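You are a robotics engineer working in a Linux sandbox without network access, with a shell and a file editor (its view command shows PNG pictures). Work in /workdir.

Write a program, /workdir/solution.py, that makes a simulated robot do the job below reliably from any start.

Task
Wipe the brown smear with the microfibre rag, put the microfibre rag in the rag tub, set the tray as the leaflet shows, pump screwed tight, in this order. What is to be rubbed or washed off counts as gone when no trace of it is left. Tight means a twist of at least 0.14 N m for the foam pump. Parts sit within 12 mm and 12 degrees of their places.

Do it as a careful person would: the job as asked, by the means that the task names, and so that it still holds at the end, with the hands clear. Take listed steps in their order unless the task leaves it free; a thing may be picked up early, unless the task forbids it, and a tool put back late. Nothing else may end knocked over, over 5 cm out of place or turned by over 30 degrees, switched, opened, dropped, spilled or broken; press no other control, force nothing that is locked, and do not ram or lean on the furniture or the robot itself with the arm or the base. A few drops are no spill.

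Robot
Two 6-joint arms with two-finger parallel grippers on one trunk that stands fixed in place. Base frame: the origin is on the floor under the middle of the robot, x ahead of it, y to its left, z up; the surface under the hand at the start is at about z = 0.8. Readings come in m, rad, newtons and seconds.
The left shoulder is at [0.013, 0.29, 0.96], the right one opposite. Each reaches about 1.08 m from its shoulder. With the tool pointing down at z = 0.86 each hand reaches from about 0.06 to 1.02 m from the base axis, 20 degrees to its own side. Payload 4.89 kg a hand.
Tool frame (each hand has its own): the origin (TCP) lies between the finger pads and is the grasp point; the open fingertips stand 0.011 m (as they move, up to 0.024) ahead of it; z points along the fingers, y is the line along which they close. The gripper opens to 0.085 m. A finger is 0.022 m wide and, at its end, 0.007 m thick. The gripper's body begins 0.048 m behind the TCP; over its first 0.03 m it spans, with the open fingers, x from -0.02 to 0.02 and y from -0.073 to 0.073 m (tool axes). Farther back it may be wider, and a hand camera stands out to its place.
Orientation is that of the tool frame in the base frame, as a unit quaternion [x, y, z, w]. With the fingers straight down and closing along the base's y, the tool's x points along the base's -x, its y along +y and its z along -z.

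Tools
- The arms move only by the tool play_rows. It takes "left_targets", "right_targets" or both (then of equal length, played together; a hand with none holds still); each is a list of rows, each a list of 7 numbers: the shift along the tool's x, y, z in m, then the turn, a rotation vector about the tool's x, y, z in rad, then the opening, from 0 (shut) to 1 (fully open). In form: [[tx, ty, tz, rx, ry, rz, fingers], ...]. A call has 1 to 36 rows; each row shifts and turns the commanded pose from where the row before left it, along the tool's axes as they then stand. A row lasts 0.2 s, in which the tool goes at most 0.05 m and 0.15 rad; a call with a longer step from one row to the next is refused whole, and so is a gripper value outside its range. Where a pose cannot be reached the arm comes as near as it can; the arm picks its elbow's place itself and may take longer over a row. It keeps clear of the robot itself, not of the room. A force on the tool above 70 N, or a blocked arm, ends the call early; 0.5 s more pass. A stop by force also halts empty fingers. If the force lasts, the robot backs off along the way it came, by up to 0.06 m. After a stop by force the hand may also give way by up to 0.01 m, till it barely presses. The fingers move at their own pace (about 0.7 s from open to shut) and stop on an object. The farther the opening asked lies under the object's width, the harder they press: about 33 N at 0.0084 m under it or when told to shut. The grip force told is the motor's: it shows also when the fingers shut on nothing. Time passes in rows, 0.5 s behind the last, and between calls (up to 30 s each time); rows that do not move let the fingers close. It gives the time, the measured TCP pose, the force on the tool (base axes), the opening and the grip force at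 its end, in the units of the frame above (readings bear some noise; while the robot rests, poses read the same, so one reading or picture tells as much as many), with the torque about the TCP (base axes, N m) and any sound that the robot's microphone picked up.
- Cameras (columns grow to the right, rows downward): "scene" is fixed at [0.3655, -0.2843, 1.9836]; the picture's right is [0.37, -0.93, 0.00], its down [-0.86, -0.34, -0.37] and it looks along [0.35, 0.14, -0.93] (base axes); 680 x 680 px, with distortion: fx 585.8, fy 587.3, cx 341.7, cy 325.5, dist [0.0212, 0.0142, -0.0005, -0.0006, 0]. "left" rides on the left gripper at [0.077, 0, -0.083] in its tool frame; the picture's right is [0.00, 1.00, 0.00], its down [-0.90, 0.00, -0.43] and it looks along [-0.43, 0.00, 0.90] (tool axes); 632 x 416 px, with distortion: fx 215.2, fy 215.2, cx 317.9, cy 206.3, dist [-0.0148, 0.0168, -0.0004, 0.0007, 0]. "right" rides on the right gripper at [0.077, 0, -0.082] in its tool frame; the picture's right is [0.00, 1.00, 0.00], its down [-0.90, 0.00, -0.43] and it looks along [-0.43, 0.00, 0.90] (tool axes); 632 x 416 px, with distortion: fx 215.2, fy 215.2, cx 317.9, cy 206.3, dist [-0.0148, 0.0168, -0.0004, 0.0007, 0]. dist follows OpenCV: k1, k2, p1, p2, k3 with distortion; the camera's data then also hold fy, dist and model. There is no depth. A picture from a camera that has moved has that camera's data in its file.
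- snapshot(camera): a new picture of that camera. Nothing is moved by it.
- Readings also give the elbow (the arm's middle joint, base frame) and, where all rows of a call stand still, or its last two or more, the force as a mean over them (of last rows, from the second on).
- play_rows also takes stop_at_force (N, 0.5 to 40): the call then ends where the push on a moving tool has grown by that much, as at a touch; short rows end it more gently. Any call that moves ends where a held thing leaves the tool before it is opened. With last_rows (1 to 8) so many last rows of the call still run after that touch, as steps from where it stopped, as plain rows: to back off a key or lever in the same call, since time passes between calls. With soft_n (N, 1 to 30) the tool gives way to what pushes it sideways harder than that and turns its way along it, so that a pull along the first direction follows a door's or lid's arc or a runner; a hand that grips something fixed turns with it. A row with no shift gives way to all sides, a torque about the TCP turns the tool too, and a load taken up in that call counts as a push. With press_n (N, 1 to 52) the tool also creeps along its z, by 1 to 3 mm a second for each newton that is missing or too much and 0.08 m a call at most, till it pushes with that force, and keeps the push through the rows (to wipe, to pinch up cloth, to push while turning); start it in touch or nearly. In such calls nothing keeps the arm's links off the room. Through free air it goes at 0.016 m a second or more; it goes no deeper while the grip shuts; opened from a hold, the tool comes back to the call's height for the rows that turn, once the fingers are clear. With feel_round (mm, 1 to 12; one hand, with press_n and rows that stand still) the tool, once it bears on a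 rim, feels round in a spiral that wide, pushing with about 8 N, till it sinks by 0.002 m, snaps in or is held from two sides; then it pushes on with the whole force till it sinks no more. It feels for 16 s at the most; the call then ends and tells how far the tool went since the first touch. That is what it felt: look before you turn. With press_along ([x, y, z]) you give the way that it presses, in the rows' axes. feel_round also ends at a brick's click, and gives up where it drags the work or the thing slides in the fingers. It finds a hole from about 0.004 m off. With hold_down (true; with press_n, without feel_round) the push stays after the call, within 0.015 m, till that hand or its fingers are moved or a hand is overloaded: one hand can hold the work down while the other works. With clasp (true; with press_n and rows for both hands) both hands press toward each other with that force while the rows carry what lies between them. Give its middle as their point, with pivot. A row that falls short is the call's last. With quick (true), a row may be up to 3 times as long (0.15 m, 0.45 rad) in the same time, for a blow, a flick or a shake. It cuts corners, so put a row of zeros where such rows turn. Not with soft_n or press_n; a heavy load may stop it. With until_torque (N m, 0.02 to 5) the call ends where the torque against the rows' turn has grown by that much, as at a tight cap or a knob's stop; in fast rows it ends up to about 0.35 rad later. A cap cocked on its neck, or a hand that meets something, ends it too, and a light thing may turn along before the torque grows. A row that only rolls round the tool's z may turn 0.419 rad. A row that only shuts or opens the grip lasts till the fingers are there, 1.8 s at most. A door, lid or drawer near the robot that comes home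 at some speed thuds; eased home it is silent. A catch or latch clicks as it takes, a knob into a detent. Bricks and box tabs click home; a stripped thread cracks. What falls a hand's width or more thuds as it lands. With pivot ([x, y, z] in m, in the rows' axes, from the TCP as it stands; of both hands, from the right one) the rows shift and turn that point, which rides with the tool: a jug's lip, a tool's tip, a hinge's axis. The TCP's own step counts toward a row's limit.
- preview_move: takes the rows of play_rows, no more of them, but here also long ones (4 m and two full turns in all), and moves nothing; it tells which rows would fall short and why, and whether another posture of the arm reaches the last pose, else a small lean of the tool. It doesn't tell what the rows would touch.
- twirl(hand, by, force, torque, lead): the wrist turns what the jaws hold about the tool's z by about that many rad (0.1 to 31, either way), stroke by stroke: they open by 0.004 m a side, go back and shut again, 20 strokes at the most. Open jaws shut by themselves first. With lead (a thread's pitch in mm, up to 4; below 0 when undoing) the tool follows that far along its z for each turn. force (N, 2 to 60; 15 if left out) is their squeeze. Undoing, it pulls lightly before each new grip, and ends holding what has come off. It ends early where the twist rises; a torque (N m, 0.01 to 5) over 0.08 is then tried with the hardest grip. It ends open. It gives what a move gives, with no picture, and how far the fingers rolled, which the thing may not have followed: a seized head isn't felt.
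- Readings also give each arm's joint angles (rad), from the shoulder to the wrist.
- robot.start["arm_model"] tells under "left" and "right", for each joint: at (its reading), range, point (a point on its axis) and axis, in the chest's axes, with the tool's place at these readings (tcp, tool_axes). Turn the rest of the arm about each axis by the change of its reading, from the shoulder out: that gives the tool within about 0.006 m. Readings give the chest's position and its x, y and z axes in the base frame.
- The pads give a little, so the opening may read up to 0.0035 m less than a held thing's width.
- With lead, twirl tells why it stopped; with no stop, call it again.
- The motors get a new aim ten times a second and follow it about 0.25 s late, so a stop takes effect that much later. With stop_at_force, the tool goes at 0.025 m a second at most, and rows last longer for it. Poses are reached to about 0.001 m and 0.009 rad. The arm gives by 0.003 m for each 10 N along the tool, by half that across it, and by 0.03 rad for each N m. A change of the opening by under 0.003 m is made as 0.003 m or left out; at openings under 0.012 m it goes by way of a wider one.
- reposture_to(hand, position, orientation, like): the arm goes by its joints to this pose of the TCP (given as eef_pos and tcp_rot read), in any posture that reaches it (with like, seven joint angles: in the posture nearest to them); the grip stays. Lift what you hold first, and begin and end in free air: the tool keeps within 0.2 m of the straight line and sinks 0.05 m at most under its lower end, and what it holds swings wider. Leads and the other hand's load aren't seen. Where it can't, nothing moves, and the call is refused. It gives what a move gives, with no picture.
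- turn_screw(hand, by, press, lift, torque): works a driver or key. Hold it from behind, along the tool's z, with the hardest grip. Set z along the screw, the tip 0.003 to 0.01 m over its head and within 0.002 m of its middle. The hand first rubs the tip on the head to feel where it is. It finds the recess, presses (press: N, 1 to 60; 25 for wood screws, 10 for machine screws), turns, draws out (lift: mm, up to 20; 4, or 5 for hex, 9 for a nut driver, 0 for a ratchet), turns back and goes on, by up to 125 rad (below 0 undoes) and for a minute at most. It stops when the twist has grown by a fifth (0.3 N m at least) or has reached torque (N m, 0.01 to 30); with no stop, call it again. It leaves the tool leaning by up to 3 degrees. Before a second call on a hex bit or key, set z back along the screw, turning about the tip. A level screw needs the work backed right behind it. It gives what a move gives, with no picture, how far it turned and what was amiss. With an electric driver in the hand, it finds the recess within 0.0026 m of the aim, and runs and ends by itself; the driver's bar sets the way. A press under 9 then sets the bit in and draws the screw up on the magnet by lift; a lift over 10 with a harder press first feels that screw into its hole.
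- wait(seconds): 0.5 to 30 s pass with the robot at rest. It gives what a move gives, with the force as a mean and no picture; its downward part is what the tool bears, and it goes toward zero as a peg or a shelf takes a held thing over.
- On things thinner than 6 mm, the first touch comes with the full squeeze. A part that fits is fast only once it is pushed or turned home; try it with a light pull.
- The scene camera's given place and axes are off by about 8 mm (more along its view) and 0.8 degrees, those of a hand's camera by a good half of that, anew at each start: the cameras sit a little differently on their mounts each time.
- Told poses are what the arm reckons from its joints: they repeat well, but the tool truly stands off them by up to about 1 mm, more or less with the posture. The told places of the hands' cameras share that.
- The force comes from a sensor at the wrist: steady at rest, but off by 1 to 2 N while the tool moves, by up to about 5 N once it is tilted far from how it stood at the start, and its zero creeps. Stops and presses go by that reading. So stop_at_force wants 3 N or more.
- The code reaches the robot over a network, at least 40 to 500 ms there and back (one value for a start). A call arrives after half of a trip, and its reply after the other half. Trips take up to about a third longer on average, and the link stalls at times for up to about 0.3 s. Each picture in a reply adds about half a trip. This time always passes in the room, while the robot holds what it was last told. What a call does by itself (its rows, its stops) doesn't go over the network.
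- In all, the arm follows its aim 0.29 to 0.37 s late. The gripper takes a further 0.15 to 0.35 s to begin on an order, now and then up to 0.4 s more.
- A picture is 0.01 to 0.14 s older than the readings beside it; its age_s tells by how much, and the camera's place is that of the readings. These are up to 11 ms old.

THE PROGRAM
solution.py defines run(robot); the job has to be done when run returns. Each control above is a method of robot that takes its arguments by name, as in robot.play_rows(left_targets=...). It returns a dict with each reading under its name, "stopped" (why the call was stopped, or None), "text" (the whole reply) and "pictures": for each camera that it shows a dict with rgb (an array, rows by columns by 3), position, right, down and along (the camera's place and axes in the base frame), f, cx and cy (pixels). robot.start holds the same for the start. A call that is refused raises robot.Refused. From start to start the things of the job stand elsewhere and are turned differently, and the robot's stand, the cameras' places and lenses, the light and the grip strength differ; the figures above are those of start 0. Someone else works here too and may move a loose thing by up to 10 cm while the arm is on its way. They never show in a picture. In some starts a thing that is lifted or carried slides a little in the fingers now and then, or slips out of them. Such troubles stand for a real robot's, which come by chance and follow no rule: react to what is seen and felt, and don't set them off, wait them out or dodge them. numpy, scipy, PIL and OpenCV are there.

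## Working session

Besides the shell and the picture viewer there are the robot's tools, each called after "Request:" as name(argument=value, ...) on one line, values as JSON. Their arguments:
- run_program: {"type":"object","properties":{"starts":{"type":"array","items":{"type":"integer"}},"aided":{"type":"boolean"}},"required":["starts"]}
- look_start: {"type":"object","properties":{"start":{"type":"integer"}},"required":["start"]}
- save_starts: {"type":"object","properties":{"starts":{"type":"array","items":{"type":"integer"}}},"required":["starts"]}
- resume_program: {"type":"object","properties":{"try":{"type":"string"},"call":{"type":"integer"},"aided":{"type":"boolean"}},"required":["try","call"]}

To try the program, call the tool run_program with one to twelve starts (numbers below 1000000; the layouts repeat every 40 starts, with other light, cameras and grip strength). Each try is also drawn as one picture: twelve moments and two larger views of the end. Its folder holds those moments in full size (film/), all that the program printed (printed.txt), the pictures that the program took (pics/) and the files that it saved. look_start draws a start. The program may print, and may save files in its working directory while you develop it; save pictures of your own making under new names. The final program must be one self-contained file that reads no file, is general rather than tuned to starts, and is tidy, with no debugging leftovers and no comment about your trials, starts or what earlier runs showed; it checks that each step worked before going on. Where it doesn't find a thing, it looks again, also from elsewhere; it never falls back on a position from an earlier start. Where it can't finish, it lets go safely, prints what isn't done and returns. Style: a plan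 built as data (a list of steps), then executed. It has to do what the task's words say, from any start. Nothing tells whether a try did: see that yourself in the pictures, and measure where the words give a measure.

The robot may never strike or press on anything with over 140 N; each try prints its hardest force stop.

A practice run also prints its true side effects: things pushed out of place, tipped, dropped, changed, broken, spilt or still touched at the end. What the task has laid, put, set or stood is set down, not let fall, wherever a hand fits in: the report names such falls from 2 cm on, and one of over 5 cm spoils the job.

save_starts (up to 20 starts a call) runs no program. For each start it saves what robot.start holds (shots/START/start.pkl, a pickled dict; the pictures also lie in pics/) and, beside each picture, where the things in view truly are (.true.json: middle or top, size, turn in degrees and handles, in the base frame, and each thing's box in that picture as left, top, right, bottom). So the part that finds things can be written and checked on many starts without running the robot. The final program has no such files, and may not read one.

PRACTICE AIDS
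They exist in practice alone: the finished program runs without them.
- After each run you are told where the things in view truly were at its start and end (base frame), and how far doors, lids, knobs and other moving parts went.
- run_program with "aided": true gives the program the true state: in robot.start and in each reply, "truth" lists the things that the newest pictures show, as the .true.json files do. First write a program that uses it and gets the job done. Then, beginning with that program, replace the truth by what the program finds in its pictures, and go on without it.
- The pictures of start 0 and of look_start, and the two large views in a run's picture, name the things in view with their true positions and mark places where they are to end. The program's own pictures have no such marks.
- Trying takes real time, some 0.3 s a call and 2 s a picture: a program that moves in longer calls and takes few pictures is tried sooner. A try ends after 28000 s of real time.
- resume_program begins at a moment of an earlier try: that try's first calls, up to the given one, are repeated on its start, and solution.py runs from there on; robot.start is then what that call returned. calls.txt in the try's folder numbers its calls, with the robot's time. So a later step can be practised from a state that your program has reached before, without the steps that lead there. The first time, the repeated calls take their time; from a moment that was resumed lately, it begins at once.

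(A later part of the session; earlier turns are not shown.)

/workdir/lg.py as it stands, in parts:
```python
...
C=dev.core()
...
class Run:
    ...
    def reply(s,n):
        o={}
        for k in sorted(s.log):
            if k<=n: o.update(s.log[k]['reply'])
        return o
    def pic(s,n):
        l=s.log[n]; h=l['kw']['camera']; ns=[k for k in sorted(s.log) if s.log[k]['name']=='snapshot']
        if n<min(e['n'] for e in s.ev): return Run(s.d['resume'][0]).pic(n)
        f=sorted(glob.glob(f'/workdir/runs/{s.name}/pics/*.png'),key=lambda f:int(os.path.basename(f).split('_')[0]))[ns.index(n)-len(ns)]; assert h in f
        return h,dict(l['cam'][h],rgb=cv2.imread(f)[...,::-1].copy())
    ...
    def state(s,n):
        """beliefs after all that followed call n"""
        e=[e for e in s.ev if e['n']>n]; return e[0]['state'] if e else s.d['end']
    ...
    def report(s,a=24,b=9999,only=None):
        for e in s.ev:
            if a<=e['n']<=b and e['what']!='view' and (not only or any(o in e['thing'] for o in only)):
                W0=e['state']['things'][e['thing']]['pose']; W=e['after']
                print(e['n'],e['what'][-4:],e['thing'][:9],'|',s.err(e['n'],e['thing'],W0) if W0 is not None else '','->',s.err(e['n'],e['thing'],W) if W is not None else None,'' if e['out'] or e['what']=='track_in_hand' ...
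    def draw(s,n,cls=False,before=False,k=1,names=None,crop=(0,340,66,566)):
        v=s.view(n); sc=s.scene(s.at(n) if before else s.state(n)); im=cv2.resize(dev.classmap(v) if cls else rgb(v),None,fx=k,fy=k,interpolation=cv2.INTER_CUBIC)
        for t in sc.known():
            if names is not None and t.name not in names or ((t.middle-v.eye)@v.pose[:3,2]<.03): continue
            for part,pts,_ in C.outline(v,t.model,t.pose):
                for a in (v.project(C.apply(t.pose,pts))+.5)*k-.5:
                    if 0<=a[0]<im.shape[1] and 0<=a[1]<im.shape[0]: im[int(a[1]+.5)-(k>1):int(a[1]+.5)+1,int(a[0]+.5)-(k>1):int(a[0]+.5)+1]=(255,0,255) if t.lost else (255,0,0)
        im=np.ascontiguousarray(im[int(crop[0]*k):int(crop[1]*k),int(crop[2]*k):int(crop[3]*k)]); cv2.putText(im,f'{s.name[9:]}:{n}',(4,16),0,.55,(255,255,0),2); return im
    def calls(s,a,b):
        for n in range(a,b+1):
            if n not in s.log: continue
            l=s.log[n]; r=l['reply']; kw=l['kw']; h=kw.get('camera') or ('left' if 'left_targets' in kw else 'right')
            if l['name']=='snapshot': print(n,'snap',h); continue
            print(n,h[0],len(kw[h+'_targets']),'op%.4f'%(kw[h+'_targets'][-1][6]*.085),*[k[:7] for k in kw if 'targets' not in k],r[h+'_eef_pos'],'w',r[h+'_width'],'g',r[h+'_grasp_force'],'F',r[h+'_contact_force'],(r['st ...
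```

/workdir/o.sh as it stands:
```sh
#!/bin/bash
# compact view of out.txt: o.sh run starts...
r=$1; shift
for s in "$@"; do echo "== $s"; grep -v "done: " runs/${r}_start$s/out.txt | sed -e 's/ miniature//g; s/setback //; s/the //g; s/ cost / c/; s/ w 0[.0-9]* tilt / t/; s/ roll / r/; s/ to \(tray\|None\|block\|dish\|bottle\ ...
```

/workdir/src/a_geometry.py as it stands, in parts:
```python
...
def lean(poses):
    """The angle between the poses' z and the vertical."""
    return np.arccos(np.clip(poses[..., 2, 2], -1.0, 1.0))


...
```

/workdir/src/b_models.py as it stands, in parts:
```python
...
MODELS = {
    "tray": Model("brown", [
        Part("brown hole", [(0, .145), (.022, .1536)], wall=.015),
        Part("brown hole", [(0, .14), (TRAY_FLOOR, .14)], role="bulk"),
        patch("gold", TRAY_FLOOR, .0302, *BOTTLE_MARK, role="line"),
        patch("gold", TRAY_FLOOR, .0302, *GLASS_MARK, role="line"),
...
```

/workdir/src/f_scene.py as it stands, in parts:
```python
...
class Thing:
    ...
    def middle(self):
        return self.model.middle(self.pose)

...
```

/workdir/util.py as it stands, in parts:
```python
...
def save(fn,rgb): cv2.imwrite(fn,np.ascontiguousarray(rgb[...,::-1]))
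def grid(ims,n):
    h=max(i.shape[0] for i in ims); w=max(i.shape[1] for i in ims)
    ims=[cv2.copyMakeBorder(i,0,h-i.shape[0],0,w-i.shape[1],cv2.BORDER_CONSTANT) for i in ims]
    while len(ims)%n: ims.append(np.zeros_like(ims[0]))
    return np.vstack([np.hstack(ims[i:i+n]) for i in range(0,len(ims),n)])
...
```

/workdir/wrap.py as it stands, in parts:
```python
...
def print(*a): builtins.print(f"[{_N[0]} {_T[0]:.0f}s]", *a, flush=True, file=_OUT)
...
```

Request:
run_program(starts=[17,22,2,26], aided=true)

```text
start 17: the program ran to its end; ended at 743 s after 343 calls; force stops 0; side effects: none; picture: runs/021_start17/film.png
truly, at the start (base frame, m): microfibre rag middle [0.613, -0.152, 0.807], its own corners [[0.51, -0.106, 0.805], [0.506, -0.118, 0.808], [0.704, -0.101, 0.807], [0.709, -0.099, 0.805]], 53% lying open; brown smear middle [0.578, 0.135, 0.8], turned -90.0 degrees; tub top [0.74, 0.361, 0.804], turned -56.0 degrees; guest tray middle [0.616, -0.152, 0.812], turned -94.0 degrees; foam wash bottle middle [0.739, -0.483, 0.862], turned -147.0 degrees; miniature block middle [0.648, -0.574, 0.812], turned -169.0 degrees; body lotion miniature middle [0.828, -0.411, 0.841], turned 74.0 degrees; mouth rinse miniature middle [0.585, -0.42, 0.841], turned -165.0 degrees; face gel miniature middle [0.413, -0.486, 0.841], turned 73.0 degrees; tooth glass middle [0.823, 0.192, 0.843], turned -89.0 degrees; glass cover middle [0.615, 0.123, 0.808], turned -83.0 degrees; tooth glass middle [0.876, 0.101, 0.843], turned -92.0 degrees; glass cover middle [0.755, 0.098, 0.808], turned 57.0 degrees; china dish middle [0.489, -0.47, 0.808], turned -62.0 degrees; guest soap middle [0.85, -0.557, 0.811], turned -144.0 degrees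; foam pump middle [0.694, -0.367, 0.83], turned 81.0 degrees
truly, at the end (base frame, m): microfibre rag middle [0.729, 0.369, 0.818], its own corners [[0.711, 0.369, 0.805], [0.642, 0.361, 0.807], [0.712, 0.414, 0.805], [0.756, 0.396, 0.807]], 32% lying open; tub top [0.74, 0.361, 0.804], turned -56.0 degrees; guest tray middle [0.617, -0.152, 0.812], turned -94.0 degrees; foam wash bottle middle [0.699, -0.161, 0.866], turned -92.0 degrees; miniature block middle [0.538, -0.146, 0.816], turned -94.0 degrees; body lotion miniature middle [0.541, -0.105, 0.85], turned -91.0 degrees; mouth rinse miniature middle [0.538, -0.146, 0.85], turned -97.0 degrees; face gel miniature middle [0.535, -0.185, 0.85], turned -95.0 degrees; tooth glass middle [0.627, -0.244, 0.847], turned -118.0 degrees; glass cover middle [0.642, -0.065, 0.884], turned -106.0 degrees; tooth glass middle [0.642, -0.064, 0.847], turned -110.0 degrees; glass cover middle [0.627, -0.243, 0.884], turned 39.0 degrees; china dish middle [0.617, -0.153, 0.812], turned -96.0 degrees; guest soap middle [0.617, -0.153, 0.819], turned -95.0 degrees; foam pump middle [0.692, -0.161, 0.904], turned -91.0 degrees; pump stand middle [0.711, -0.377, 0.851], turned -102.0 degrees

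start 22: the program ran to its end; ended at 2713 s after 1672 calls; force stops 0; side effects: none; picture: runs/021_start22/film.png
truly, at the start (base frame, m): microfibre rag middle [0.699, -0.033, 0.807], its own corners [[0.59, -0.006, 0.805], [0.588, -0.019, 0.808], [0.78, 0.035, 0.807], [0.784, 0.037, 0.805]], 53% lying open; brown smear middle [0.678, 0.235, 0.8], turned -90.0 degrees; tub top [0.655, 0.451, 0.804], turned -78.0 degrees; guest tray middle [0.703, -0.032, 0.812], turned -84.0 degrees; foam wash bottle middle [0.838, -0.454, 0.862], turned -27.0 degrees; miniature block middle [0.437, -0.219, 0.812], turned -49.0 degrees; body lotion miniature middle [0.747, -0.405, 0.841], turned -20.0 degrees; mouth rinse miniature middle [0.777, -0.543, 0.841], turned 10.0 degrees; face gel miniature middle [0.603, -0.256, 0.841], turned -36.0 degrees; tooth glass middle [0.832, 0.27, 0.843], turned -125.0 degrees; glass cover middle [0.653, 0.212, 0.808], turned -17.0 degrees; tooth glass middle [0.652, 0.299, 0.843], turned -62.0 degrees; glass cover middle [0.914, 0.267, 0.808], turned 180.0 degrees; china dish middle [1.01, -0.427, 0.808], turned 96.0 degrees; guest soap middle [0.561, -0.371, 0.811], turned -143.0 degrees; foam pump middle [0.81, -0.318, 0.835], turned 46.0 degrees
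truly, at the end (base frame, m): microfibre rag middle [0.65, 0.443, 0.817], its own corners [[0.687, 0.396, 0.805], [0.685, 0.407, 0.808], [0.628, 0.38, 0.805], [0.634, 0.384, 0.805]], 27% lying open; tub top [0.655, 0.451, 0.804], turned -78.0 degrees; guest tray middle [0.707, -0.034, 0.812], turned -85.0 degrees; foam wash bottle middle [0.912, -0.207, 0.827], turned 1.0 degrees; miniature block middle [0.628, -0.041, 0.816], turned -85.0 degrees; body lotion miniature middle [0.623, -0.002, 0.85], turned -82.0 degrees; mouth rinse miniature middle [0.628, -0.041, 0.85], turned -86.0 degrees; face gel miniature middle [0.632, -0.081, 0.85], turned -86.0 degrees; tooth glass middle [0.732, -0.123, 0.847], turned -161.0 degrees; glass cover middle [0.731, -0.124, 0.884], turned -64.0 degrees; tooth glass middle [0.716, 0.055, 0.847], turned -95.0 degrees; glass cover middle [0.715, 0.056, 0.884], turned 163.0 degrees; china dish middle [0.707, -0.035, 0.812], turned 95.0 degrees; guest soap middle [0.709, -0.035, 0.819], turned -86.0 degrees; foam pump middle [0.774, -0.285, 0.884], turned 56.0 degrees

start 2: the program ran to its end; ended at 756 s after 340 calls; force stops 0; side effects: none; picture: runs/021_start2/film.png
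truly, at the start (base frame, m): microfibre rag middle [0.609, -0.137, 0.807], its own corners [[0.506, -0.094, 0.805], [0.502, -0.106, 0.808], [0.7, -0.083, 0.807], [0.704, -0.082, 0.805]], 54% lying open; brown smear middle [0.628, 0.185, 0.8], turned -90.0 degrees; tub top [0.65, 0.436, 0.804], turned -58.0 degrees; guest tray middle [0.613, -0.137, 0.812], turned -93.0 degrees; foam wash bottle middle [0.828, -0.518, 0.862], turned -109.0 degrees; miniature block middle [0.529, -0.404, 0.812], turned 138.0 degrees; body lotion miniature middle [0.679, -0.619, 0.841], turned 40.0 degrees; mouth rinse miniature middle [0.897, -0.574, 0.841], turned -127.0 degrees; face gel miniature middle [0.446, -0.502, 0.841], turned -28.0 degrees; tooth glass middle [0.863, 0.17, 0.843], turned -21.0 degrees; glass cover middle [0.642, 0.154, 0.808], turned 104.0 degrees; tooth glass middle [0.847, 0.282, 0.843], turned -173.0 degrees; glass cover middle [0.7, 0.243, 0.808], turned -5.0 degrees; china dish middle [0.74, -0.493, 0.808], turned 93.0 degrees; guest soap middle [0.888, -0.422, 0.811], turned -54.0 degrees; foam pump middle [0.758, -0.493, 0.819], turned -25.0 degrees
truly, at the end (base frame, m): microfibre rag middle [0.654, 0.441, 0.818], its own corners [[0.609, 0.457, 0.805], [0.603, 0.439, 0.805], [0.674, 0.519, 0.807], [0.668, 0.517, 0.805]], 31% lying open; tub top [0.65, 0.436, 0.804], turned -58.0 degrees; guest tray middle [0.613, -0.137, 0.812], turned -93.0 degrees; foam wash bottle middle [0.698, -0.141, 0.866], turned -91.0 degrees; miniature block middle [0.536, -0.133, 0.816], turned 88.0 degrees; body lotion miniature middle [0.538, -0.094, 0.85], turned -96.0 degrees; mouth rinse miniature middle [0.536, -0.133, 0.85], turned -95.0 degrees; face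 gel miniature middle [0.534, -0.174, 0.85], turned -92.0 degrees; tooth glass middle [0.636, -0.049, 0.847], turned -40.0 degrees; glass cover middle [0.626, -0.228, 0.884], turned 61.0 degrees; tooth glass middle [0.627, -0.227, 0.847], turned 153.0 degrees; glass cover middle [0.635, -0.049, 0.884], turned -51.0 degrees; china dish middle [0.614, -0.137, 0.812], turned 87.0 degrees; guest soap middle [0.611, -0.137, 0.819], turned -93.0 degrees; foam pump middle [0.691, -0.141, 0.904], turned -90.0 degrees

start 26: the program ran to its end; ended at 844 s after 346 calls; force stops 0; side effects: none; picture: runs/021_start26/film.png
truly, at the start (base frame, m): microfibre rag middle [0.754, -0.026, 0.807], its own corners [[0.652, 0.022, 0.805], [0.648, 0.01, 0.808], [0.846, 0.025, 0.807], [0.851, 0.026, 0.805]], 53% lying open; brown smear middle [0.678, 0.235, 0.8], turned -90.0 degrees; tub top [0.712, 0.468, 0.804], turned -63.0 degrees; guest tray middle [0.758, -0.026, 0.812], turned -95.0 degrees; foam wash bottle middle [0.544, -0.493, 0.862], turned -54.0 degrees; miniature block middle [0.613, -0.38, 0.812], turned -26.0 degrees; body lotion miniature middle [0.972, -0.312, 0.841], turned 78.0 degrees; mouth rinse miniature middle [0.932, -0.364, 0.841], turned 53.0 degrees; face gel miniature middle [0.844, -0.459, 0.841], turned -170.0 degrees; tooth glass middle [0.921, 0.38, 0.843], turned -53.0 degrees; glass cover middle [0.792, 0.233, 0.808], turned -93.0 degrees; tooth glass middle [0.891, 0.278, 0.843], turned -70.0 degrees; glass cover middle [0.684, 0.235, 0.808], turned -71.0 degrees; china dish middle [0.802, -0.388, 0.808], turned 18.0 degrees; guest soap middle [0.707, -0.522, 0.811], turned -159.0 degrees; foam pump middle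 [0.77, -0.329, 0.813], turned 10.0 degrees
truly, at the end (base frame, m): microfibre rag middle [0.703, 0.48, 0.815], its own corners [[0.68, 0.501, 0.805], [0.657, 0.484, 0.805], [0.701, 0.537, 0.805], [0.695, 0.533, 0.805]], 33% lying open; tub top [0.712, 0.468, 0.804], turned -63.0 degrees; guest tray middle [0.758, -0.026, 0.812], turned -95.0 degrees; foam wash bottle middle [0.842, -0.034, 0.866], turned -96.0 degrees; miniature block middle [0.68, -0.02, 0.816], turned 85.0 degrees; body lotion miniature middle [0.683, 0.02, 0.85], turned -94.0 degrees; mouth rinse miniature middle [0.68, -0.02, 0.85], turned -97.0 degrees; face gel miniature middle [0.677, -0.061, 0.85], turned -96.0 degrees; tooth glass middle [0.784, 0.061, 0.847], turned -78.0 degrees; glass cover middle [0.769, -0.115, 0.884], turned -116.0 degrees; tooth glass middle [0.769, -0.116, 0.847], turned -94.0 degrees; glass cover middle [0.785, 0.06, 0.884], turned -72.0 degrees; china dish middle [0.758, -0.025, 0.812], turned 85.0 degrees; guest soap middle [0.758, -0.025, 0.819], turned -94.0 degrees; foam pump middle [0.835, -0.034, 0.904], turned -94.0 degrees
```

```bash
cd /workdir && W=1800 ./o.sh 021 17 2 26 && W=3500 ./o.sh 021 22
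```

```text
== 17
[26] take left cover right c0.19 t0 r-1.3>None; [72] take bottle right c0.06 t0 r-1.6>tray; [92] take pump right c3.63 t25 r0.2>bottle; [102] pump has caught 0.014 m above its place x4; [172] pump is tight after 9.4 rad, under a twist of 0.57 N m; [177] take dish right c2.68 t50 r0.3>tray; [191] take soap right c1.04 t10 r0.6>dish; [206] take right glass left c0.49 t10 r-1.7>tray; [221] take left glass left c0.39 t10 r-1.7>tray; [236] take right cover right c0.39 t0 r-0.4>right glass; [241] (put right cover in its place): right cover was not gripped: fingers stand 0.0540 m apart; [242] right cover is 0.091 m from where it was; [244] take right cover right c0.21 t0 r-0.4>right glass; [260] take left cover right c0.29 t0 r-0.4>left glass; [276] take block right c0.20 t0 r-0.7>tray; [292] take orange right c0.21 t0 r-1.2>block; [310] take blue right c0.12 t0 r-0.3>block; [326] take pink right c0.26 t0 r-1.8>block; [343] NOT DONE [] real 1477 cpu 73
== 2
[25] take right cover right c0.22 t0 r-1.1>None; [40] take left cover left c0.24 t0 r-0.1>None; [89] take bottle right c0.04 t0 r-2.3>tray; [109] take pump right c6.19 t23 r1.5>bottle; [176] pump is tight after 9.4 rad, under a twist of 0.57 N m; [181] take dish right c0.77 t10 r-0.4>tray; [195] take soap right c1.11 t10 r-0.8>dish; [210] take right glass left c0.28 t0 r-0.0>tray; [225] take left glass left c0.14 t0 r-0.2>tray; [240] take right cover right c0.40 t0 r-0.3>right glass; [257] take left cover left c0.29 t0 r-0.0>left glass; [274] take block right c0.22 t0 r0.5>tray; [289] take orange right c0.31 t0 r1.9>block; [305] take blue right c0.05 t0 r-1.6>block; [323] take pink right c0.14 t0 r-0.3>block; [340] NOT DONE [] real 1470 cpu 73
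== 26
[27] take right cover left c0.24 t0 r-0.1>None; [41] take left cover left c0.14 t0 r-0.3>None; [89] take bottle right c0.14 t0 r1.0>tray; [109] take pump right c2.81 t27 r1.1>bottle; [170] pump is tight after 9.4 rad, under a twist of 0.30 N m; [175] take bottle right c2.56 t40 r-0.9>tray; [190] take dish right c0.83 t10 r1.2>tray; [204] take soap right c1.07 t10 r0.9>dish; [219] take right glass left c0.52 t10 r-2.1>tray; [234] take left glass left c0.30 t0 r-1.5>tray; [248] take right cover left c0.53 t10 r-2.2>right glass; [264] take left cover left c0.32 t0 r-1.6>left glass; [281] take block right c0.22 t0 r0.3>tray; [297] take orange right c0.83 t10 r2.8>block; [313] take blue right c0.59 t10 r2.1>block; [329] take pink right c0.09 t0 r-0.6>block; [346] NOT DONE [] real 1553 cpu 68
== 22
[27] take left glass left c0.13 t0 r-0.1>None; [42] take right cover left c0.14 t0 r0.2>None; [87] take bottle right c0.11 t0 r0.7>tray; [107] take pump right c5.27 t36 r0.9>bottle; [117] pump has caught 0.016 m above its place x3; [133] pump has caught 0.007 m above its place; [138] pump has caught 0.006 m above its place; [143] pump has caught 0.007 m above its place x4; [161] (put pump in bottle): pump will not go down into its place; [178] (put pump in bottle): there is no way to grip pump; [188] take pump right c3.07 t50 r-2.5>bottle; [198] pump has caught 0.044 m above its place x3; [212] pump has caught 0.045 m above its place x2; [221] pump has caught 0.044 m above its place x3; [236] pump has caught 0.043 m above its place; [237] (put pump in bottle): pump will not go down into its place; [252] take pump right c2.99 t51 r-2.5>bottle; [262] pump has caught 0.044 m above its place x2; [271] pump has caught 0.043 m above its place; [276] pump has caught 0.044 m above its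 place; [281] pump has caught 0.043 m above its place; [285] pump has caught 0.044 m above its place x4; [301] (put pump in bottle): pump will not go down into its place; [310] take bottle right c3.50 t24 r1.7>None; [319] bottle has caught 0.008 m above its place x9; [357] (screw pump tight): bottle will not go down into its place; [361] bottle has caught 0.010 m above its place x3; [374] bottle has caught 0.009 m above its place; [378] bottle has caught 0.010 m above its place; [382] bottle has caught 0.009 m above its place; [387] bottle has caught 0.010 m above its place x3; [407] take bottle right c3.29 t32 r1.8>None; [416] bottle has caught 0.011 m above its place x9; [453] (screw pump tight): bottle will not go down into its place; [457] bottle has caught 0.011 m above its place x5; [480] bottle has caught 0.010 m above its place; [485] bottle has caught 0.011 m above its place; [490] bottle has caught 0.010 m above its place; [497] bottle has caught 0.013 m above its place; [507] take bottle right c3.31 t32 r1.7>None; [516] bottle has caught 0.013 m above its place; [520] bottle has caught 0.011 m above its place x8; [555] (screw pump tight): bottle will not go down into its place; [559] bottle has caught 0.011 m above its place x3; [571] bottle has caught 0.010 m above its place x2; [580] bottle has caught 0.011 m above its place; [585] bottle has caught 0.010 m above its place x3; [603] bottle is 0.047 m from where it was; [605] take bottle right c2.21 t40 r1.8>tray; [615] bottle has caught 0.010 m above its place x8; [650] bottle has caught 0.011 m above its place; [651] (screw pump tight): bottle will not go down into its place; [655] bottle has caught 0.010 m above its place; [661] bottle has caught 0.016 m above its place x8; [703] bottle is 0.015 m from where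 it was; [708] take bottle left c2.42 t41 r0.9>tray; [717] bottle has caught 0.013 m above its place; [721] bottle has caught 0.012 m above its place x2; [731] bottle has caught 0.013 m above its place x6; [756] (put bottle in its place): bottle will not go down into its place; [760] bottle has caught 0.013 m above its place x2; [769] bottle has caught 0.008 m above its place x2; [777] bottle has caught 0.009 m above its place; [782] bottle has caught 0.015 m above its place; [787] bottle has caught 0.014 m above its place x3; [808] bottle is 0.016 m from where it was; [814] take bottle left c2.28 t40 r0.9>tray; [823] bottle has caught 0.012 m above its place; [827] bottle has caught 0.010 m above
```

View /workdir/runs/021_start22/film.png

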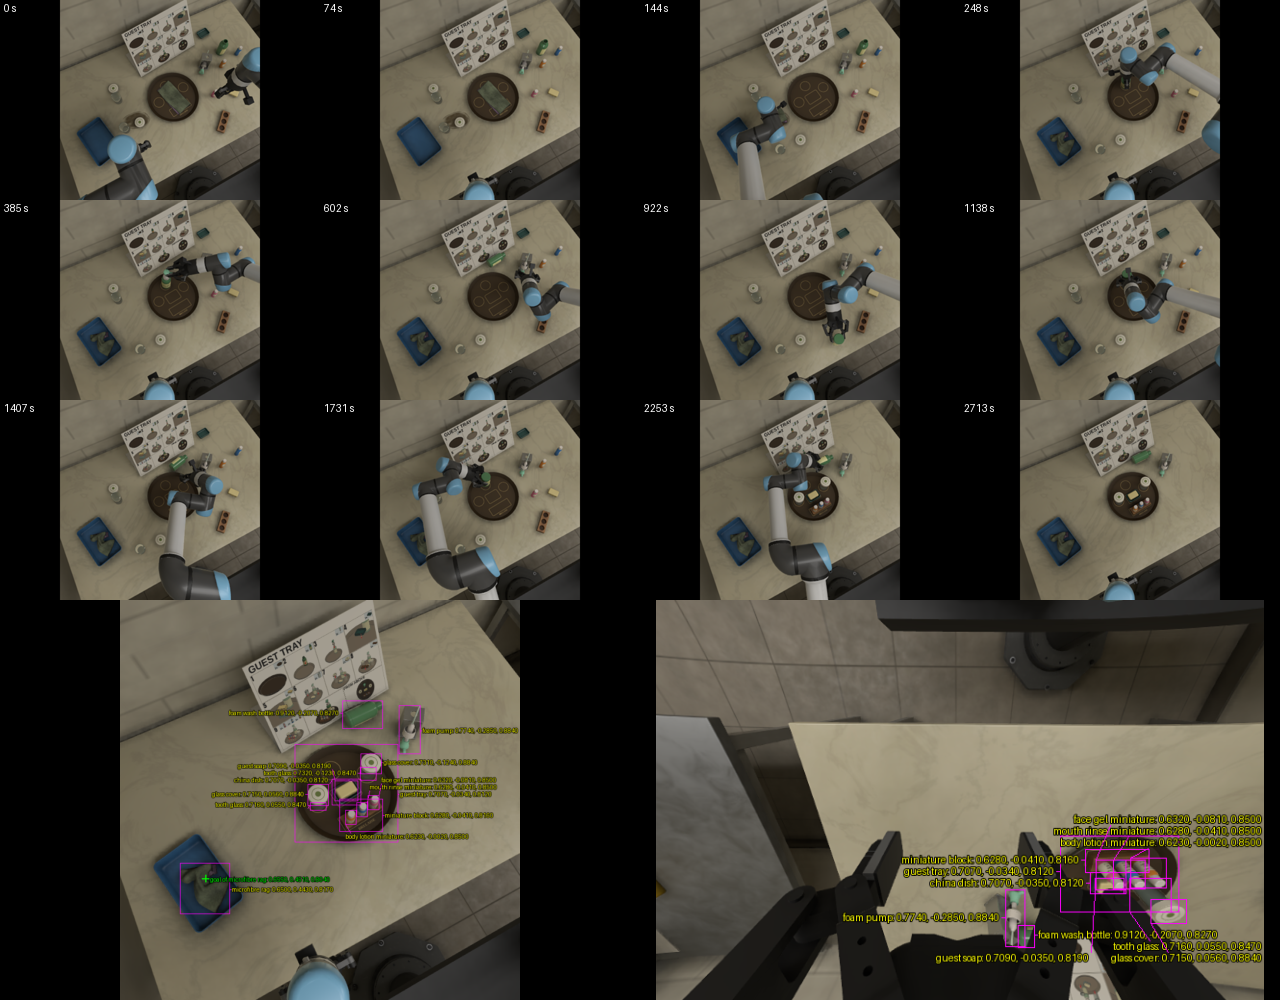

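```bash
cd /workdir && cat > t15.py <<'EOF'
from lg import *
np.set_printoptions(precision=3,suppress=True)
R=Run('021_start22'); R.calls(107,140); R.report(105,200,['pump','bottle'])
ns=[n for n in R.log if R.log[n]['name']=='snapshot' and 105<n<200]; print(ns)
pick=[ns[i] for i in (1,2,3,4,7,8,12,13,14,15,16,17)]
save('v/a.png',grid([R.draw(n,names=['pump','bottle'],crop=(60,400,136,496)) for n in pick],4))
EOF
OMP_NUM_THREADS=1 python t15.py
```

```text
107 snap right
108 r 3 op0.0574 [0.7299, -0.2276, 0.889] w 0.0577 g 0.1 F [-1.0, -1.1, 1.2] 
109 r 13 op0.0574 stop_at [0.7534, -0.2574, 0.8366] w 0.0577 g 0.0 F [-0.5, -1.1, 1.3] 
110 r 1 op0.0194 [0.7534, -0.2575, 0.8368] w 0.0317 g 21.0 F [-0.9, -1.2, 0.9] 
111 r 3 op0.0194 [0.7534, -0.2575, 0.8765] w 0.0317 g 21.0 F [-0.7, -0.9, 0.1] 
112 snap right
113 r 13 op0.0194 [0.6563, -0.1881, 0.8763] w 0.0317 g 21.0 F [-0.3, -1.3, 0.9] 
114 r 14 op0.0194 [0.7943, -0.047, 1.1157] w 0.0312 g 21.1 F [0.5, 3.1, 1.1] 
115 snap right
116 r 3 op0.0194 [0.7919, -0.048, 1.0987] w 0.0312 g 20.8 F [0.3, 3.1, 2.4] 
117 r 26 op0.0194 stop_at [0.7923, -0.0473, 1.003] w 0.0312 g 20.7 F [0.6, 3.1, 1.9] stopped in row 23 (right hand): the force on the tool changed by as mu
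118 r 8 op0.0194 [0.7914, -0.0475, 1.1172] w 0.0312 g 20.7 F [0.6, 3.3, 0.9] 
119 snap right
120 r 1 op0.0194 [0.7911, -0.0467, 1.1162] w 0.0312 g 21.1 F [0.3, 3.6, 1.6] 
121 snap right
122 r 3 op0.0194 [0.7923, -0.0463, 1.099] w 0.0312 g 20.5 F [0.4, 3.0, 2.4] 
123 r 27 op0.0194 stop_at [0.7927, -0.0464, 1.0035] w 0.0312 g 21.0 F [0.5, 3.6, 3.2] stopped in row 24 (right hand): the force on the tool changed by as mu
124 r 8 op0.0194 [0.7932, -0.0471, 1.116] w 0.0312 g 20.7 F [0.7, 3.5, 1.1] 
125 r 1 op0.0194 [0.7916, -0.0459, 1.116] w 0.0312 g 20.9 F [0.7, 3.0, 1.7] 
126 snap right
127 r 3 op0.0194 [0.7881, -0.0466, 1.0992] w 0.0312 g 20.3 F [0.6, 3.4, 2.1] 
128 r 27 op0.0194 stop_at [0.7898, -0.0459, 1.0027] w 0.0312 g 20.3 F [0.5, 3.2, 2.2] stopped in row 24 (right hand): the force on the tool changed by as mu
129 r 8 op0.0194 [0.7873, -0.0451, 1.1162] w 0.0312 g 20.6 F [0.8, 3.2, 1.4] 
130 r 1 op0.0194 [0.7904, -0.0464, 1.116] w 0.0312 g 21.0 F [0.5, 3.3, 1.8] 
131 snap right
132 r 3 op0.0194 [0.7909, -0.0443, 1.0989] w 0.0312 g 20.1 F [0.2, 3.5, 2.3] 
133 r 27 op0.0194 stop_at [0.7908, -0.0435, 0.9934] w 0.0312 g 20.8 F [0.1, 3.1, 2.6] stopped in row 26 (right hand): the force on the tool changed by as mu
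134 r 9 op0.0194 [0.79, -0.0444, 1.1151] w 0.0312 g 20.9 F [-0.1, 3.5, -0.1] 
135 r 4 op0.0194 [0.7855, -0.0456, 1.1165] w 0.0312 g 20.9 F [0.7, 3.4, 0.2] 
136 snap right
137 r 3 op0.0194 [0.7839, -0.0482, 1.0987] w 0.0312 g 20.6 F [0.4, 3.2, 0.8] 
138 r 27 op0.0194 stop_at [0.7841, -0.0492, 0.9927] w 0.0312 g 20.0 F [0.7, 2.8, 3.1] stopped in row 26 (right hand): the force on the tool changed by as mu
139 r 9 op0.0194 [0.784, -0.0484, 1.1156] w 0.0312 g 20.4 F [1.5, 3.5, -0.1] 
140 r 1 op0.0194 [0.7841, -0.0458, 1.1146] w 0.0312 g 20.6 F [1.0, 2.8, -0.1] 
105 rack pump | -1.4,-2.8,2.5 169d lean97/99 -> -1.4,-2.8,2.5 169d lean97/99 LOST
105 cate pump | -1.4,-2.8,2.5 169d lean97/99 -> -0.8,-1.3,2.7 169d lean96/99 
107 rack pump | -0.8,-1.3,2.7 169d lean96/99 -> -1.5,-0.4,2.6 169d lean96/99 
112 hand pump | -1.9,0.1,2.6 169d lean96/99 -> -3.4,1.1,-3.0 169d lean95/99 
115 hand pump | 0.5,-3.0,5.0 2d -> 0.7,-2.1,4.9 0d 
115 rack bottle | -0.0,-1.6,0.4 4d -> 0.4,-0.9,0.4 4d 
119 hand pump | 0.5,-1.5,4.4 0d -> 8.5,1.5,4.4 64d 
119 rack bottle | 0.4,-0.9,0.4 4d -> 0.3,0.1,0.4 4d 
121 hand pump | 8.5,1.2,4.4 64d -> 8.4,1.2,4.4 64d 
121 rack bottle | 0.3,0.1,0.4 4d -> 0.2,0.4,0.4 4d 
126 hand pump | 8.0,2.1,4.2 64d -> 7.9,1.3,4.3 64d 
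126 rack bottle | 0.2,0.4,0.4 4d -> 0.1,0.8,0.4 4d 
131 hand pump | 8.0,4.3,4.4 64d -> 8.1,0.9,3.9 64d lean3/0 
131 rack bottle | 0.1,0.8,0.4 4d -> -0.1,0.8,0.4 4d 
136 hand pump | 8.2,0.0,3.0 63d -> 7.8,-1.4,3.4 63d 
136 rack bottle | -0.1,1.8,-123.6 19d -> -1.1,0.9,-123.6 19d 
141 hand pump | 8.5,-0.9,3.7 64d -> 8.4,-1.2,3.9 64d 
141 rack bottle | -0.1,-1.1,-122.6 19d -> -0.5,-2.1,-122.6 19d 
146 hand pump | 7.4,-3.9,3.7 63d -> 7.4,-4.0,3.7 63d 
146 rack bottle | -0.5,-2.1,-122.6 33d -> -0.0,-2.3,-122.6 33d 
151 hand pump | 7.3,-3.1,4.2 63d -> -1.1,-1.2,4.1 1d 
151 rack bottle | -0.0,-0.3,-123.6 33d -> -0.3,-0.2,-123.6 33d 
153 hand pump | -0.3,-1.8,3.3 0d -> -0.3,-1.7,3.3 0d 
153 rack bottle | -0.3,-2.2,-122.6 30d -> -0.3,-2.3,-122.6 30d 
158 hand pump | -0.3,-1.2,3.3 1d -> -0.4,-1.4,3.3 1d 
158 rack bottle | 0.7,-1.3,-122.6 29d -> 0.7,-1.3,-122.6 29d 
163 hand pump | 33.5,-37.8,-58.8 126d lean96/160 -> 33.5,-37.8,-58.8 126d lean96/160 
168 rack pump | 31.5,-36.4,-46.4 126d lean96/160 -> 30.8,-35.2,-46.3 125d lean96/160 
170 rack pump | 30.8,-35.2,-46.3 125d lean96/160 -> 30.8,-35.2,-46.3 125d lean96/160 LOST
174 rack pump | 30.8,-35.2,-46.3 125d lean96/160 -> 30.8,-35.2,-46.3 125d lean96/160 LOST
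174 cate pump | 30.8,-35.2,-46.3 125d lean96/160 -> 32.6,-33.4,-46.3 117d lean96/160 LOST
176 rack pump | 32.6,-33.4,-46.3 117d lean96/160 -> 32.6,-33.4,-46.3 117d lean96/160 LOST
176 cate pump | 32.6,-33.4,-46.3 117d lean96/160 -> 26.4,-40.5,-53.5 167d lean96/160 LOST
178 cate pump | 26.4,-40.5,-53.5 167d lean96/160 -> -0.3,-1.5,-0.1 97d lean159/160 
180 rack bottle | -120.3,135.7,39.4 93d -> -120.3,135.7,39.4 93d LOST
180 rack pump | -0.3,-1.5,-0.1 97d lean159/160 -> -0.3,-1.5,-0.1 97d lean159/160 LOST
182 rack bottle | -120.3,135.7,39.4 93d -> -120.3,135.7,39.4 93d LOST
184 rack pump | -0.3,-1.5,-0.1 97d lean159/160 -> -0.3,-1.5,-0.1 97d lean159/160 LOST
184 cate pump | -0.3,-1.5,-0.1 97d lean159/160 -> -0.5,-1.3,0.2 95d lean160/160 
186 rack bottle | -120.3,135.7,39.4 93d -> -120.3,135.7,39.4 93d LOST
186 cate bottle | -120.3,135.7,39.4 93d -> -0.8,5.1,0.2 169d lean90/0 
188 rack pump | -0.5,-1.3,0.2 95d lean160/160 -> 0.0,-1.2,0.2 96d lean160/160 
193 hand pump | 0.4,-0.7,-0.2 96d lean160/160 -> 0.1,-0.9,-0.2 95d lean160/160 
196 hand pump | -0.8,-1.0,0.9 180d lean90/90 -> -0.8,-0.5,0.9 180d lean90/90 
196 rack bottle | -0.8,5.1,0.2 169d lean90/0 -> -0.5,4.4,0.2 173d lean90/0 
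200 hand pump | -0.3,-0.7,-0.1 179d lean90/89 -> -0.3,-0.7,-0.1 179d lean90/89 
200 rack bottle | -0.5,4.4,1.2 173d lean90/0 -> -0.4,4.2,1.2 176d lean90/0 
[107, 112, 115, 119, 121, 126, 131, 136, 141, 146, 151, 153, 158, 163, 168, 170, 172, 174, 176, 178, 180, 182, 184, 186, 188, 193, 196]
```

View /workdir/v/a.png

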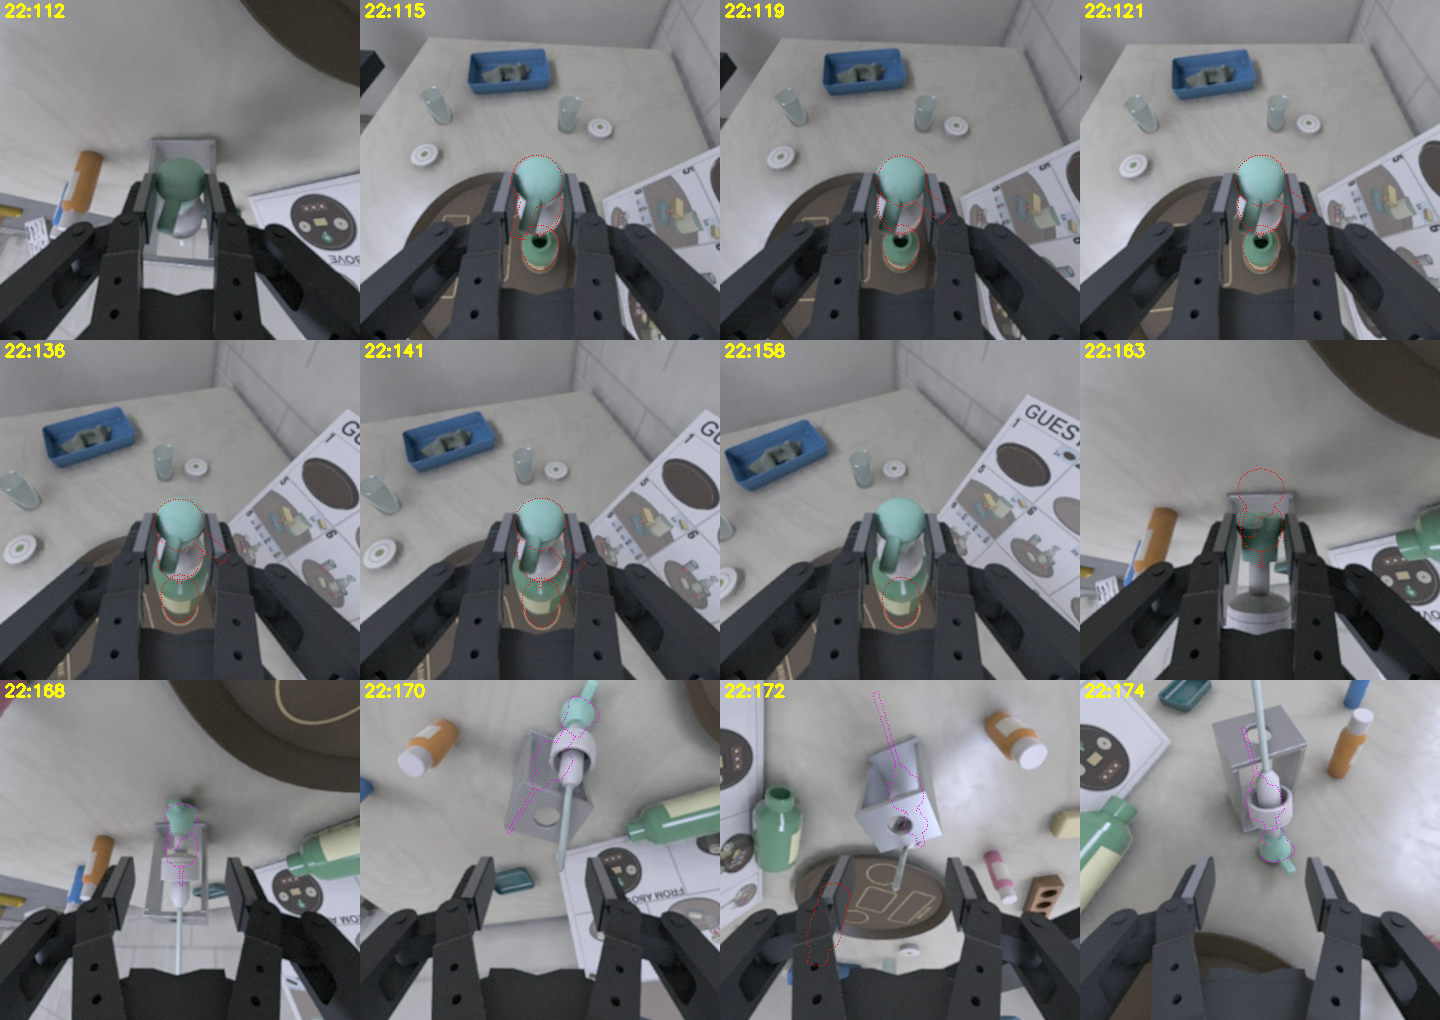

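```bash
cd /workdir && cat > t15.py <<'EOF'
from lg import *
np.set_printoptions(precision=3,suppress=True)
R=Run('021_start22'); R.calls(308,324); R.calls(605,618); R.calls(652,660)
for n in (310,315,317,322,358,407,414,605,610,613,619,653,708,713,715,720):
    ns=[k for k in R.log if R.log[k]['name']=='snapshot' and k<=n][-1]
    t=[t for t in R.reply(ns)['truth'] if 'bottle' in t['name']]; W=R.state(ns)['things']['bottle']['pose']
    print(ns,t and (t[0]['centre'],t[0].get('tilt')),C.MODELS['bottle'].middle(W),round(np.degrees(C.lean(W))))
ns=[n for n in R.log if R.log[n]['name']=='snapshot']
pick=[[k for k in ns if k<=n][-1] for n in (310,315,317,322,610,613,713,715)]
save('v/a.png',grid([R.draw(n,names=['bottle'],crop=(40,400,136,496)) for n in pick],4))
EOF
OMP_NUM_THREADS=1 python t15.py
```

```text
308 snap right
309 r 34 op0.0757 [0.882, -0.1185, 0.9146] w 0.0759 g 0.1 F [-0.3, -0.6, 1.0] 
310 snap right
311 r 3 op0.0757 [0.8873, -0.1233, 0.8961] w 0.0759 g 0.0 F [-0.3, 0.1, 0.5] 
312 r 14 op0.0757 stop_at [0.9048, -0.1438, 0.8366] w 0.0759 g 0.1 F [-1.6, 0.2, 1.2] 
313 r 1 op0.0420 [0.9049, -0.1438, 0.8369] w 0.0541 g 20.6 F [0.1, -0.3, 1.4] 
314 r 3 op0.0420 [0.9047, -0.1444, 0.8758] w 0.0541 g 21.1 F [-0.3, -0.3, -2.2] 
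315 snap right
316 r 22 op0.0420 [0.4228, -0.0203, 0.9047] w 0.0541 g 21.0 F [-3.0, 2.3, -2.5] 
317 snap right
318 r 3 op0.0420 [0.4246, -0.02, 0.8881] w 0.0541 g 20.9 F [-3.8, 2.1, 0.8] 
319 r 9 op0.0420 stop_at [0.4245, -0.0201, 0.888] w 0.0541 g 20.8 F [-3.7, 2.0, 0.1] stopped in row 3 (right hand): the force on the tool changed by as muc
320 r 2 op0.0420 [0.4238, -0.0209, 0.9046] w 0.0541 g 21.0 F [-3.1, 1.9, -3.2] 
321 snap right
322 r 3 op0.0420 [0.4264, -0.02, 0.888] w 0.0541 g 20.6 F [-3.4, 2.4, -1.8] 
323 r 9 op0.0420 stop_at [0.4264, -0.02, 0.888] w 0.0541 g 20.5 F [-3.2, 2.2, 0.5] stopped in row 3 (right hand): the force on the tool changed by as muc
324 r 2 op0.0420 [0.4262, -0.0208, 0.9044] w 0.0541 g 21.0 F [-2.9, 2.1, -3.0] 
605 snap right
606 r 3 op0.0757 [0.848, -0.108, 0.8832] w 0.0744 g 0.1 F [-2.1, -0.8, 0.0] 
607 r 13 op0.0757 stop_at [0.8599, -0.1479, 0.8355] w 0.0744 g 0.0 F [-2.0, -0.9, -0.2] 
608 r 1 op0.0420 [0.86, -0.148, 0.8353] w 0.0541 g 20.7 F [-2.0, -1.2, -0.5] 
609 r 3 op0.0420 [0.8602, -0.1483, 0.8749] w 0.0536 g 21.1 F [-2.2, -1.2, -2.6] 
610 snap right
611 r 36 op0.0420 [0.7849, -0.0287, 0.935] w 0.0536 g 20.5 F [-0.4, 0.1, 0.0] 
612 r 2 op0.0420 [0.7832, -0.0258, 0.9146] w 0.0536 g 20.6 F [-0.1, 0.5, -0.1] 
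613 snap right
614 r 3 op0.0420 [0.7836, -0.0259, 0.8994] w 0.0536 g 20.3 F [0.4, -0.1, 4.7] 
615 r 9 op0.0420 stop_at [0.7836, -0.0257, 0.8994] w 0.0536 g 20.7 F [0.7, 0.3, 3.0] stopped in row 3 (right hand): the force on the tool changed by as muc
616 r 2 op0.0420 [0.7836, -0.0266, 0.914] w 0.0536 g 21.0 F [0.0, 0.1, -0.3] 
617 snap right
618 r 3 op0.0420 [0.7854, -0.0256, 0.8995] w 0.0536 g 20.7 F [-0.1, 0.0, 5.0] 
652 r 9 op0.0420 [0.8391, 0.1506, 0.9097] w 0.0533 g 20.5 F [0.3, 1.1, 0.2] 
653 snap right
654 r 3 op0.0420 [0.8384, 0.151, 0.8956] w 0.0533 g 21.2 F [-0.8, -0.1, 5.5] 
655 r 10 op0.0420 stop_at [0.8382, 0.151, 0.8955] w 0.0533 g 20.6 F [0.7, 0.8, 3.8] stopped in row 3 (right hand): the force on the tool changed by as muc
656 r 1 op0.0420 [0.839, 0.1506, 0.9094] w 0.0533 g 20.8 F [0.0, 0.5, 0.3] 
657 snap right
658 r 1 op0.0420 [0.8317, 0.1499, 0.9062] w 0.0533 g 20.3 F [0.0, 1.1, 0.3] 
659 snap right
660 r 3 op0.0420 [0.8332, 0.1506, 0.8971] w 0.0533 g 20.3 F [-0.9, -0.2, 13.7] 
310 ([0.911, -0.168, 0.826], 90) [ 0.91  -0.163  0.866] 90
315 ([0.911, -0.168, 0.865], 90) [ 0.413 -0.018  0.887] 0
317 ([0.413, -0.018, 0.879], 179) [ 0.414 -0.018  0.887] 0
321 ([0.414, -0.018, 0.879], 180) [ 0.416 -0.018  0.887] 0
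354 ([0.414, -0.017, 0.879], 180) [ 0.414 -0.018  0.888] 0
407 ([0.908, -0.173, 0.827], 90) [ 0.91  -0.163  0.868] 90
414 ([0.413, -0.017, 0.875], 179) [ 0.413 -0.018  0.888] 0
605 ([0.866, -0.179, 0.827], 90) [ 0.865 -0.171  0.867] 90
610 ([0.867, -0.179, 0.866], 90) [ 0.791 -0.027  0.891] 0
613 ([0.791, -0.027, 0.882], 180) [ 0.791 -0.028  0.891] 0
617 ([0.792, -0.027, 0.881], 179) [ 0.793 -0.028  0.891] 0
653 ([0.848, 0.151, 0.876], 179) [0.846 0.15  0.886] 1
708 ([0.881, -0.185, 0.827], 90) [ 0.875 -0.157  0.867] 90
713 ([0.881, -0.185, 0.866], 91) [ 0.79  -0.029  0.893] 1
715 ([0.792, -0.027, 0.867], 177) [ 0.79  -0.028  0.891] 0
719 ([0.791, -0.026, 0.88], 180) [ 0.79  -0.027  0.891] 0
```

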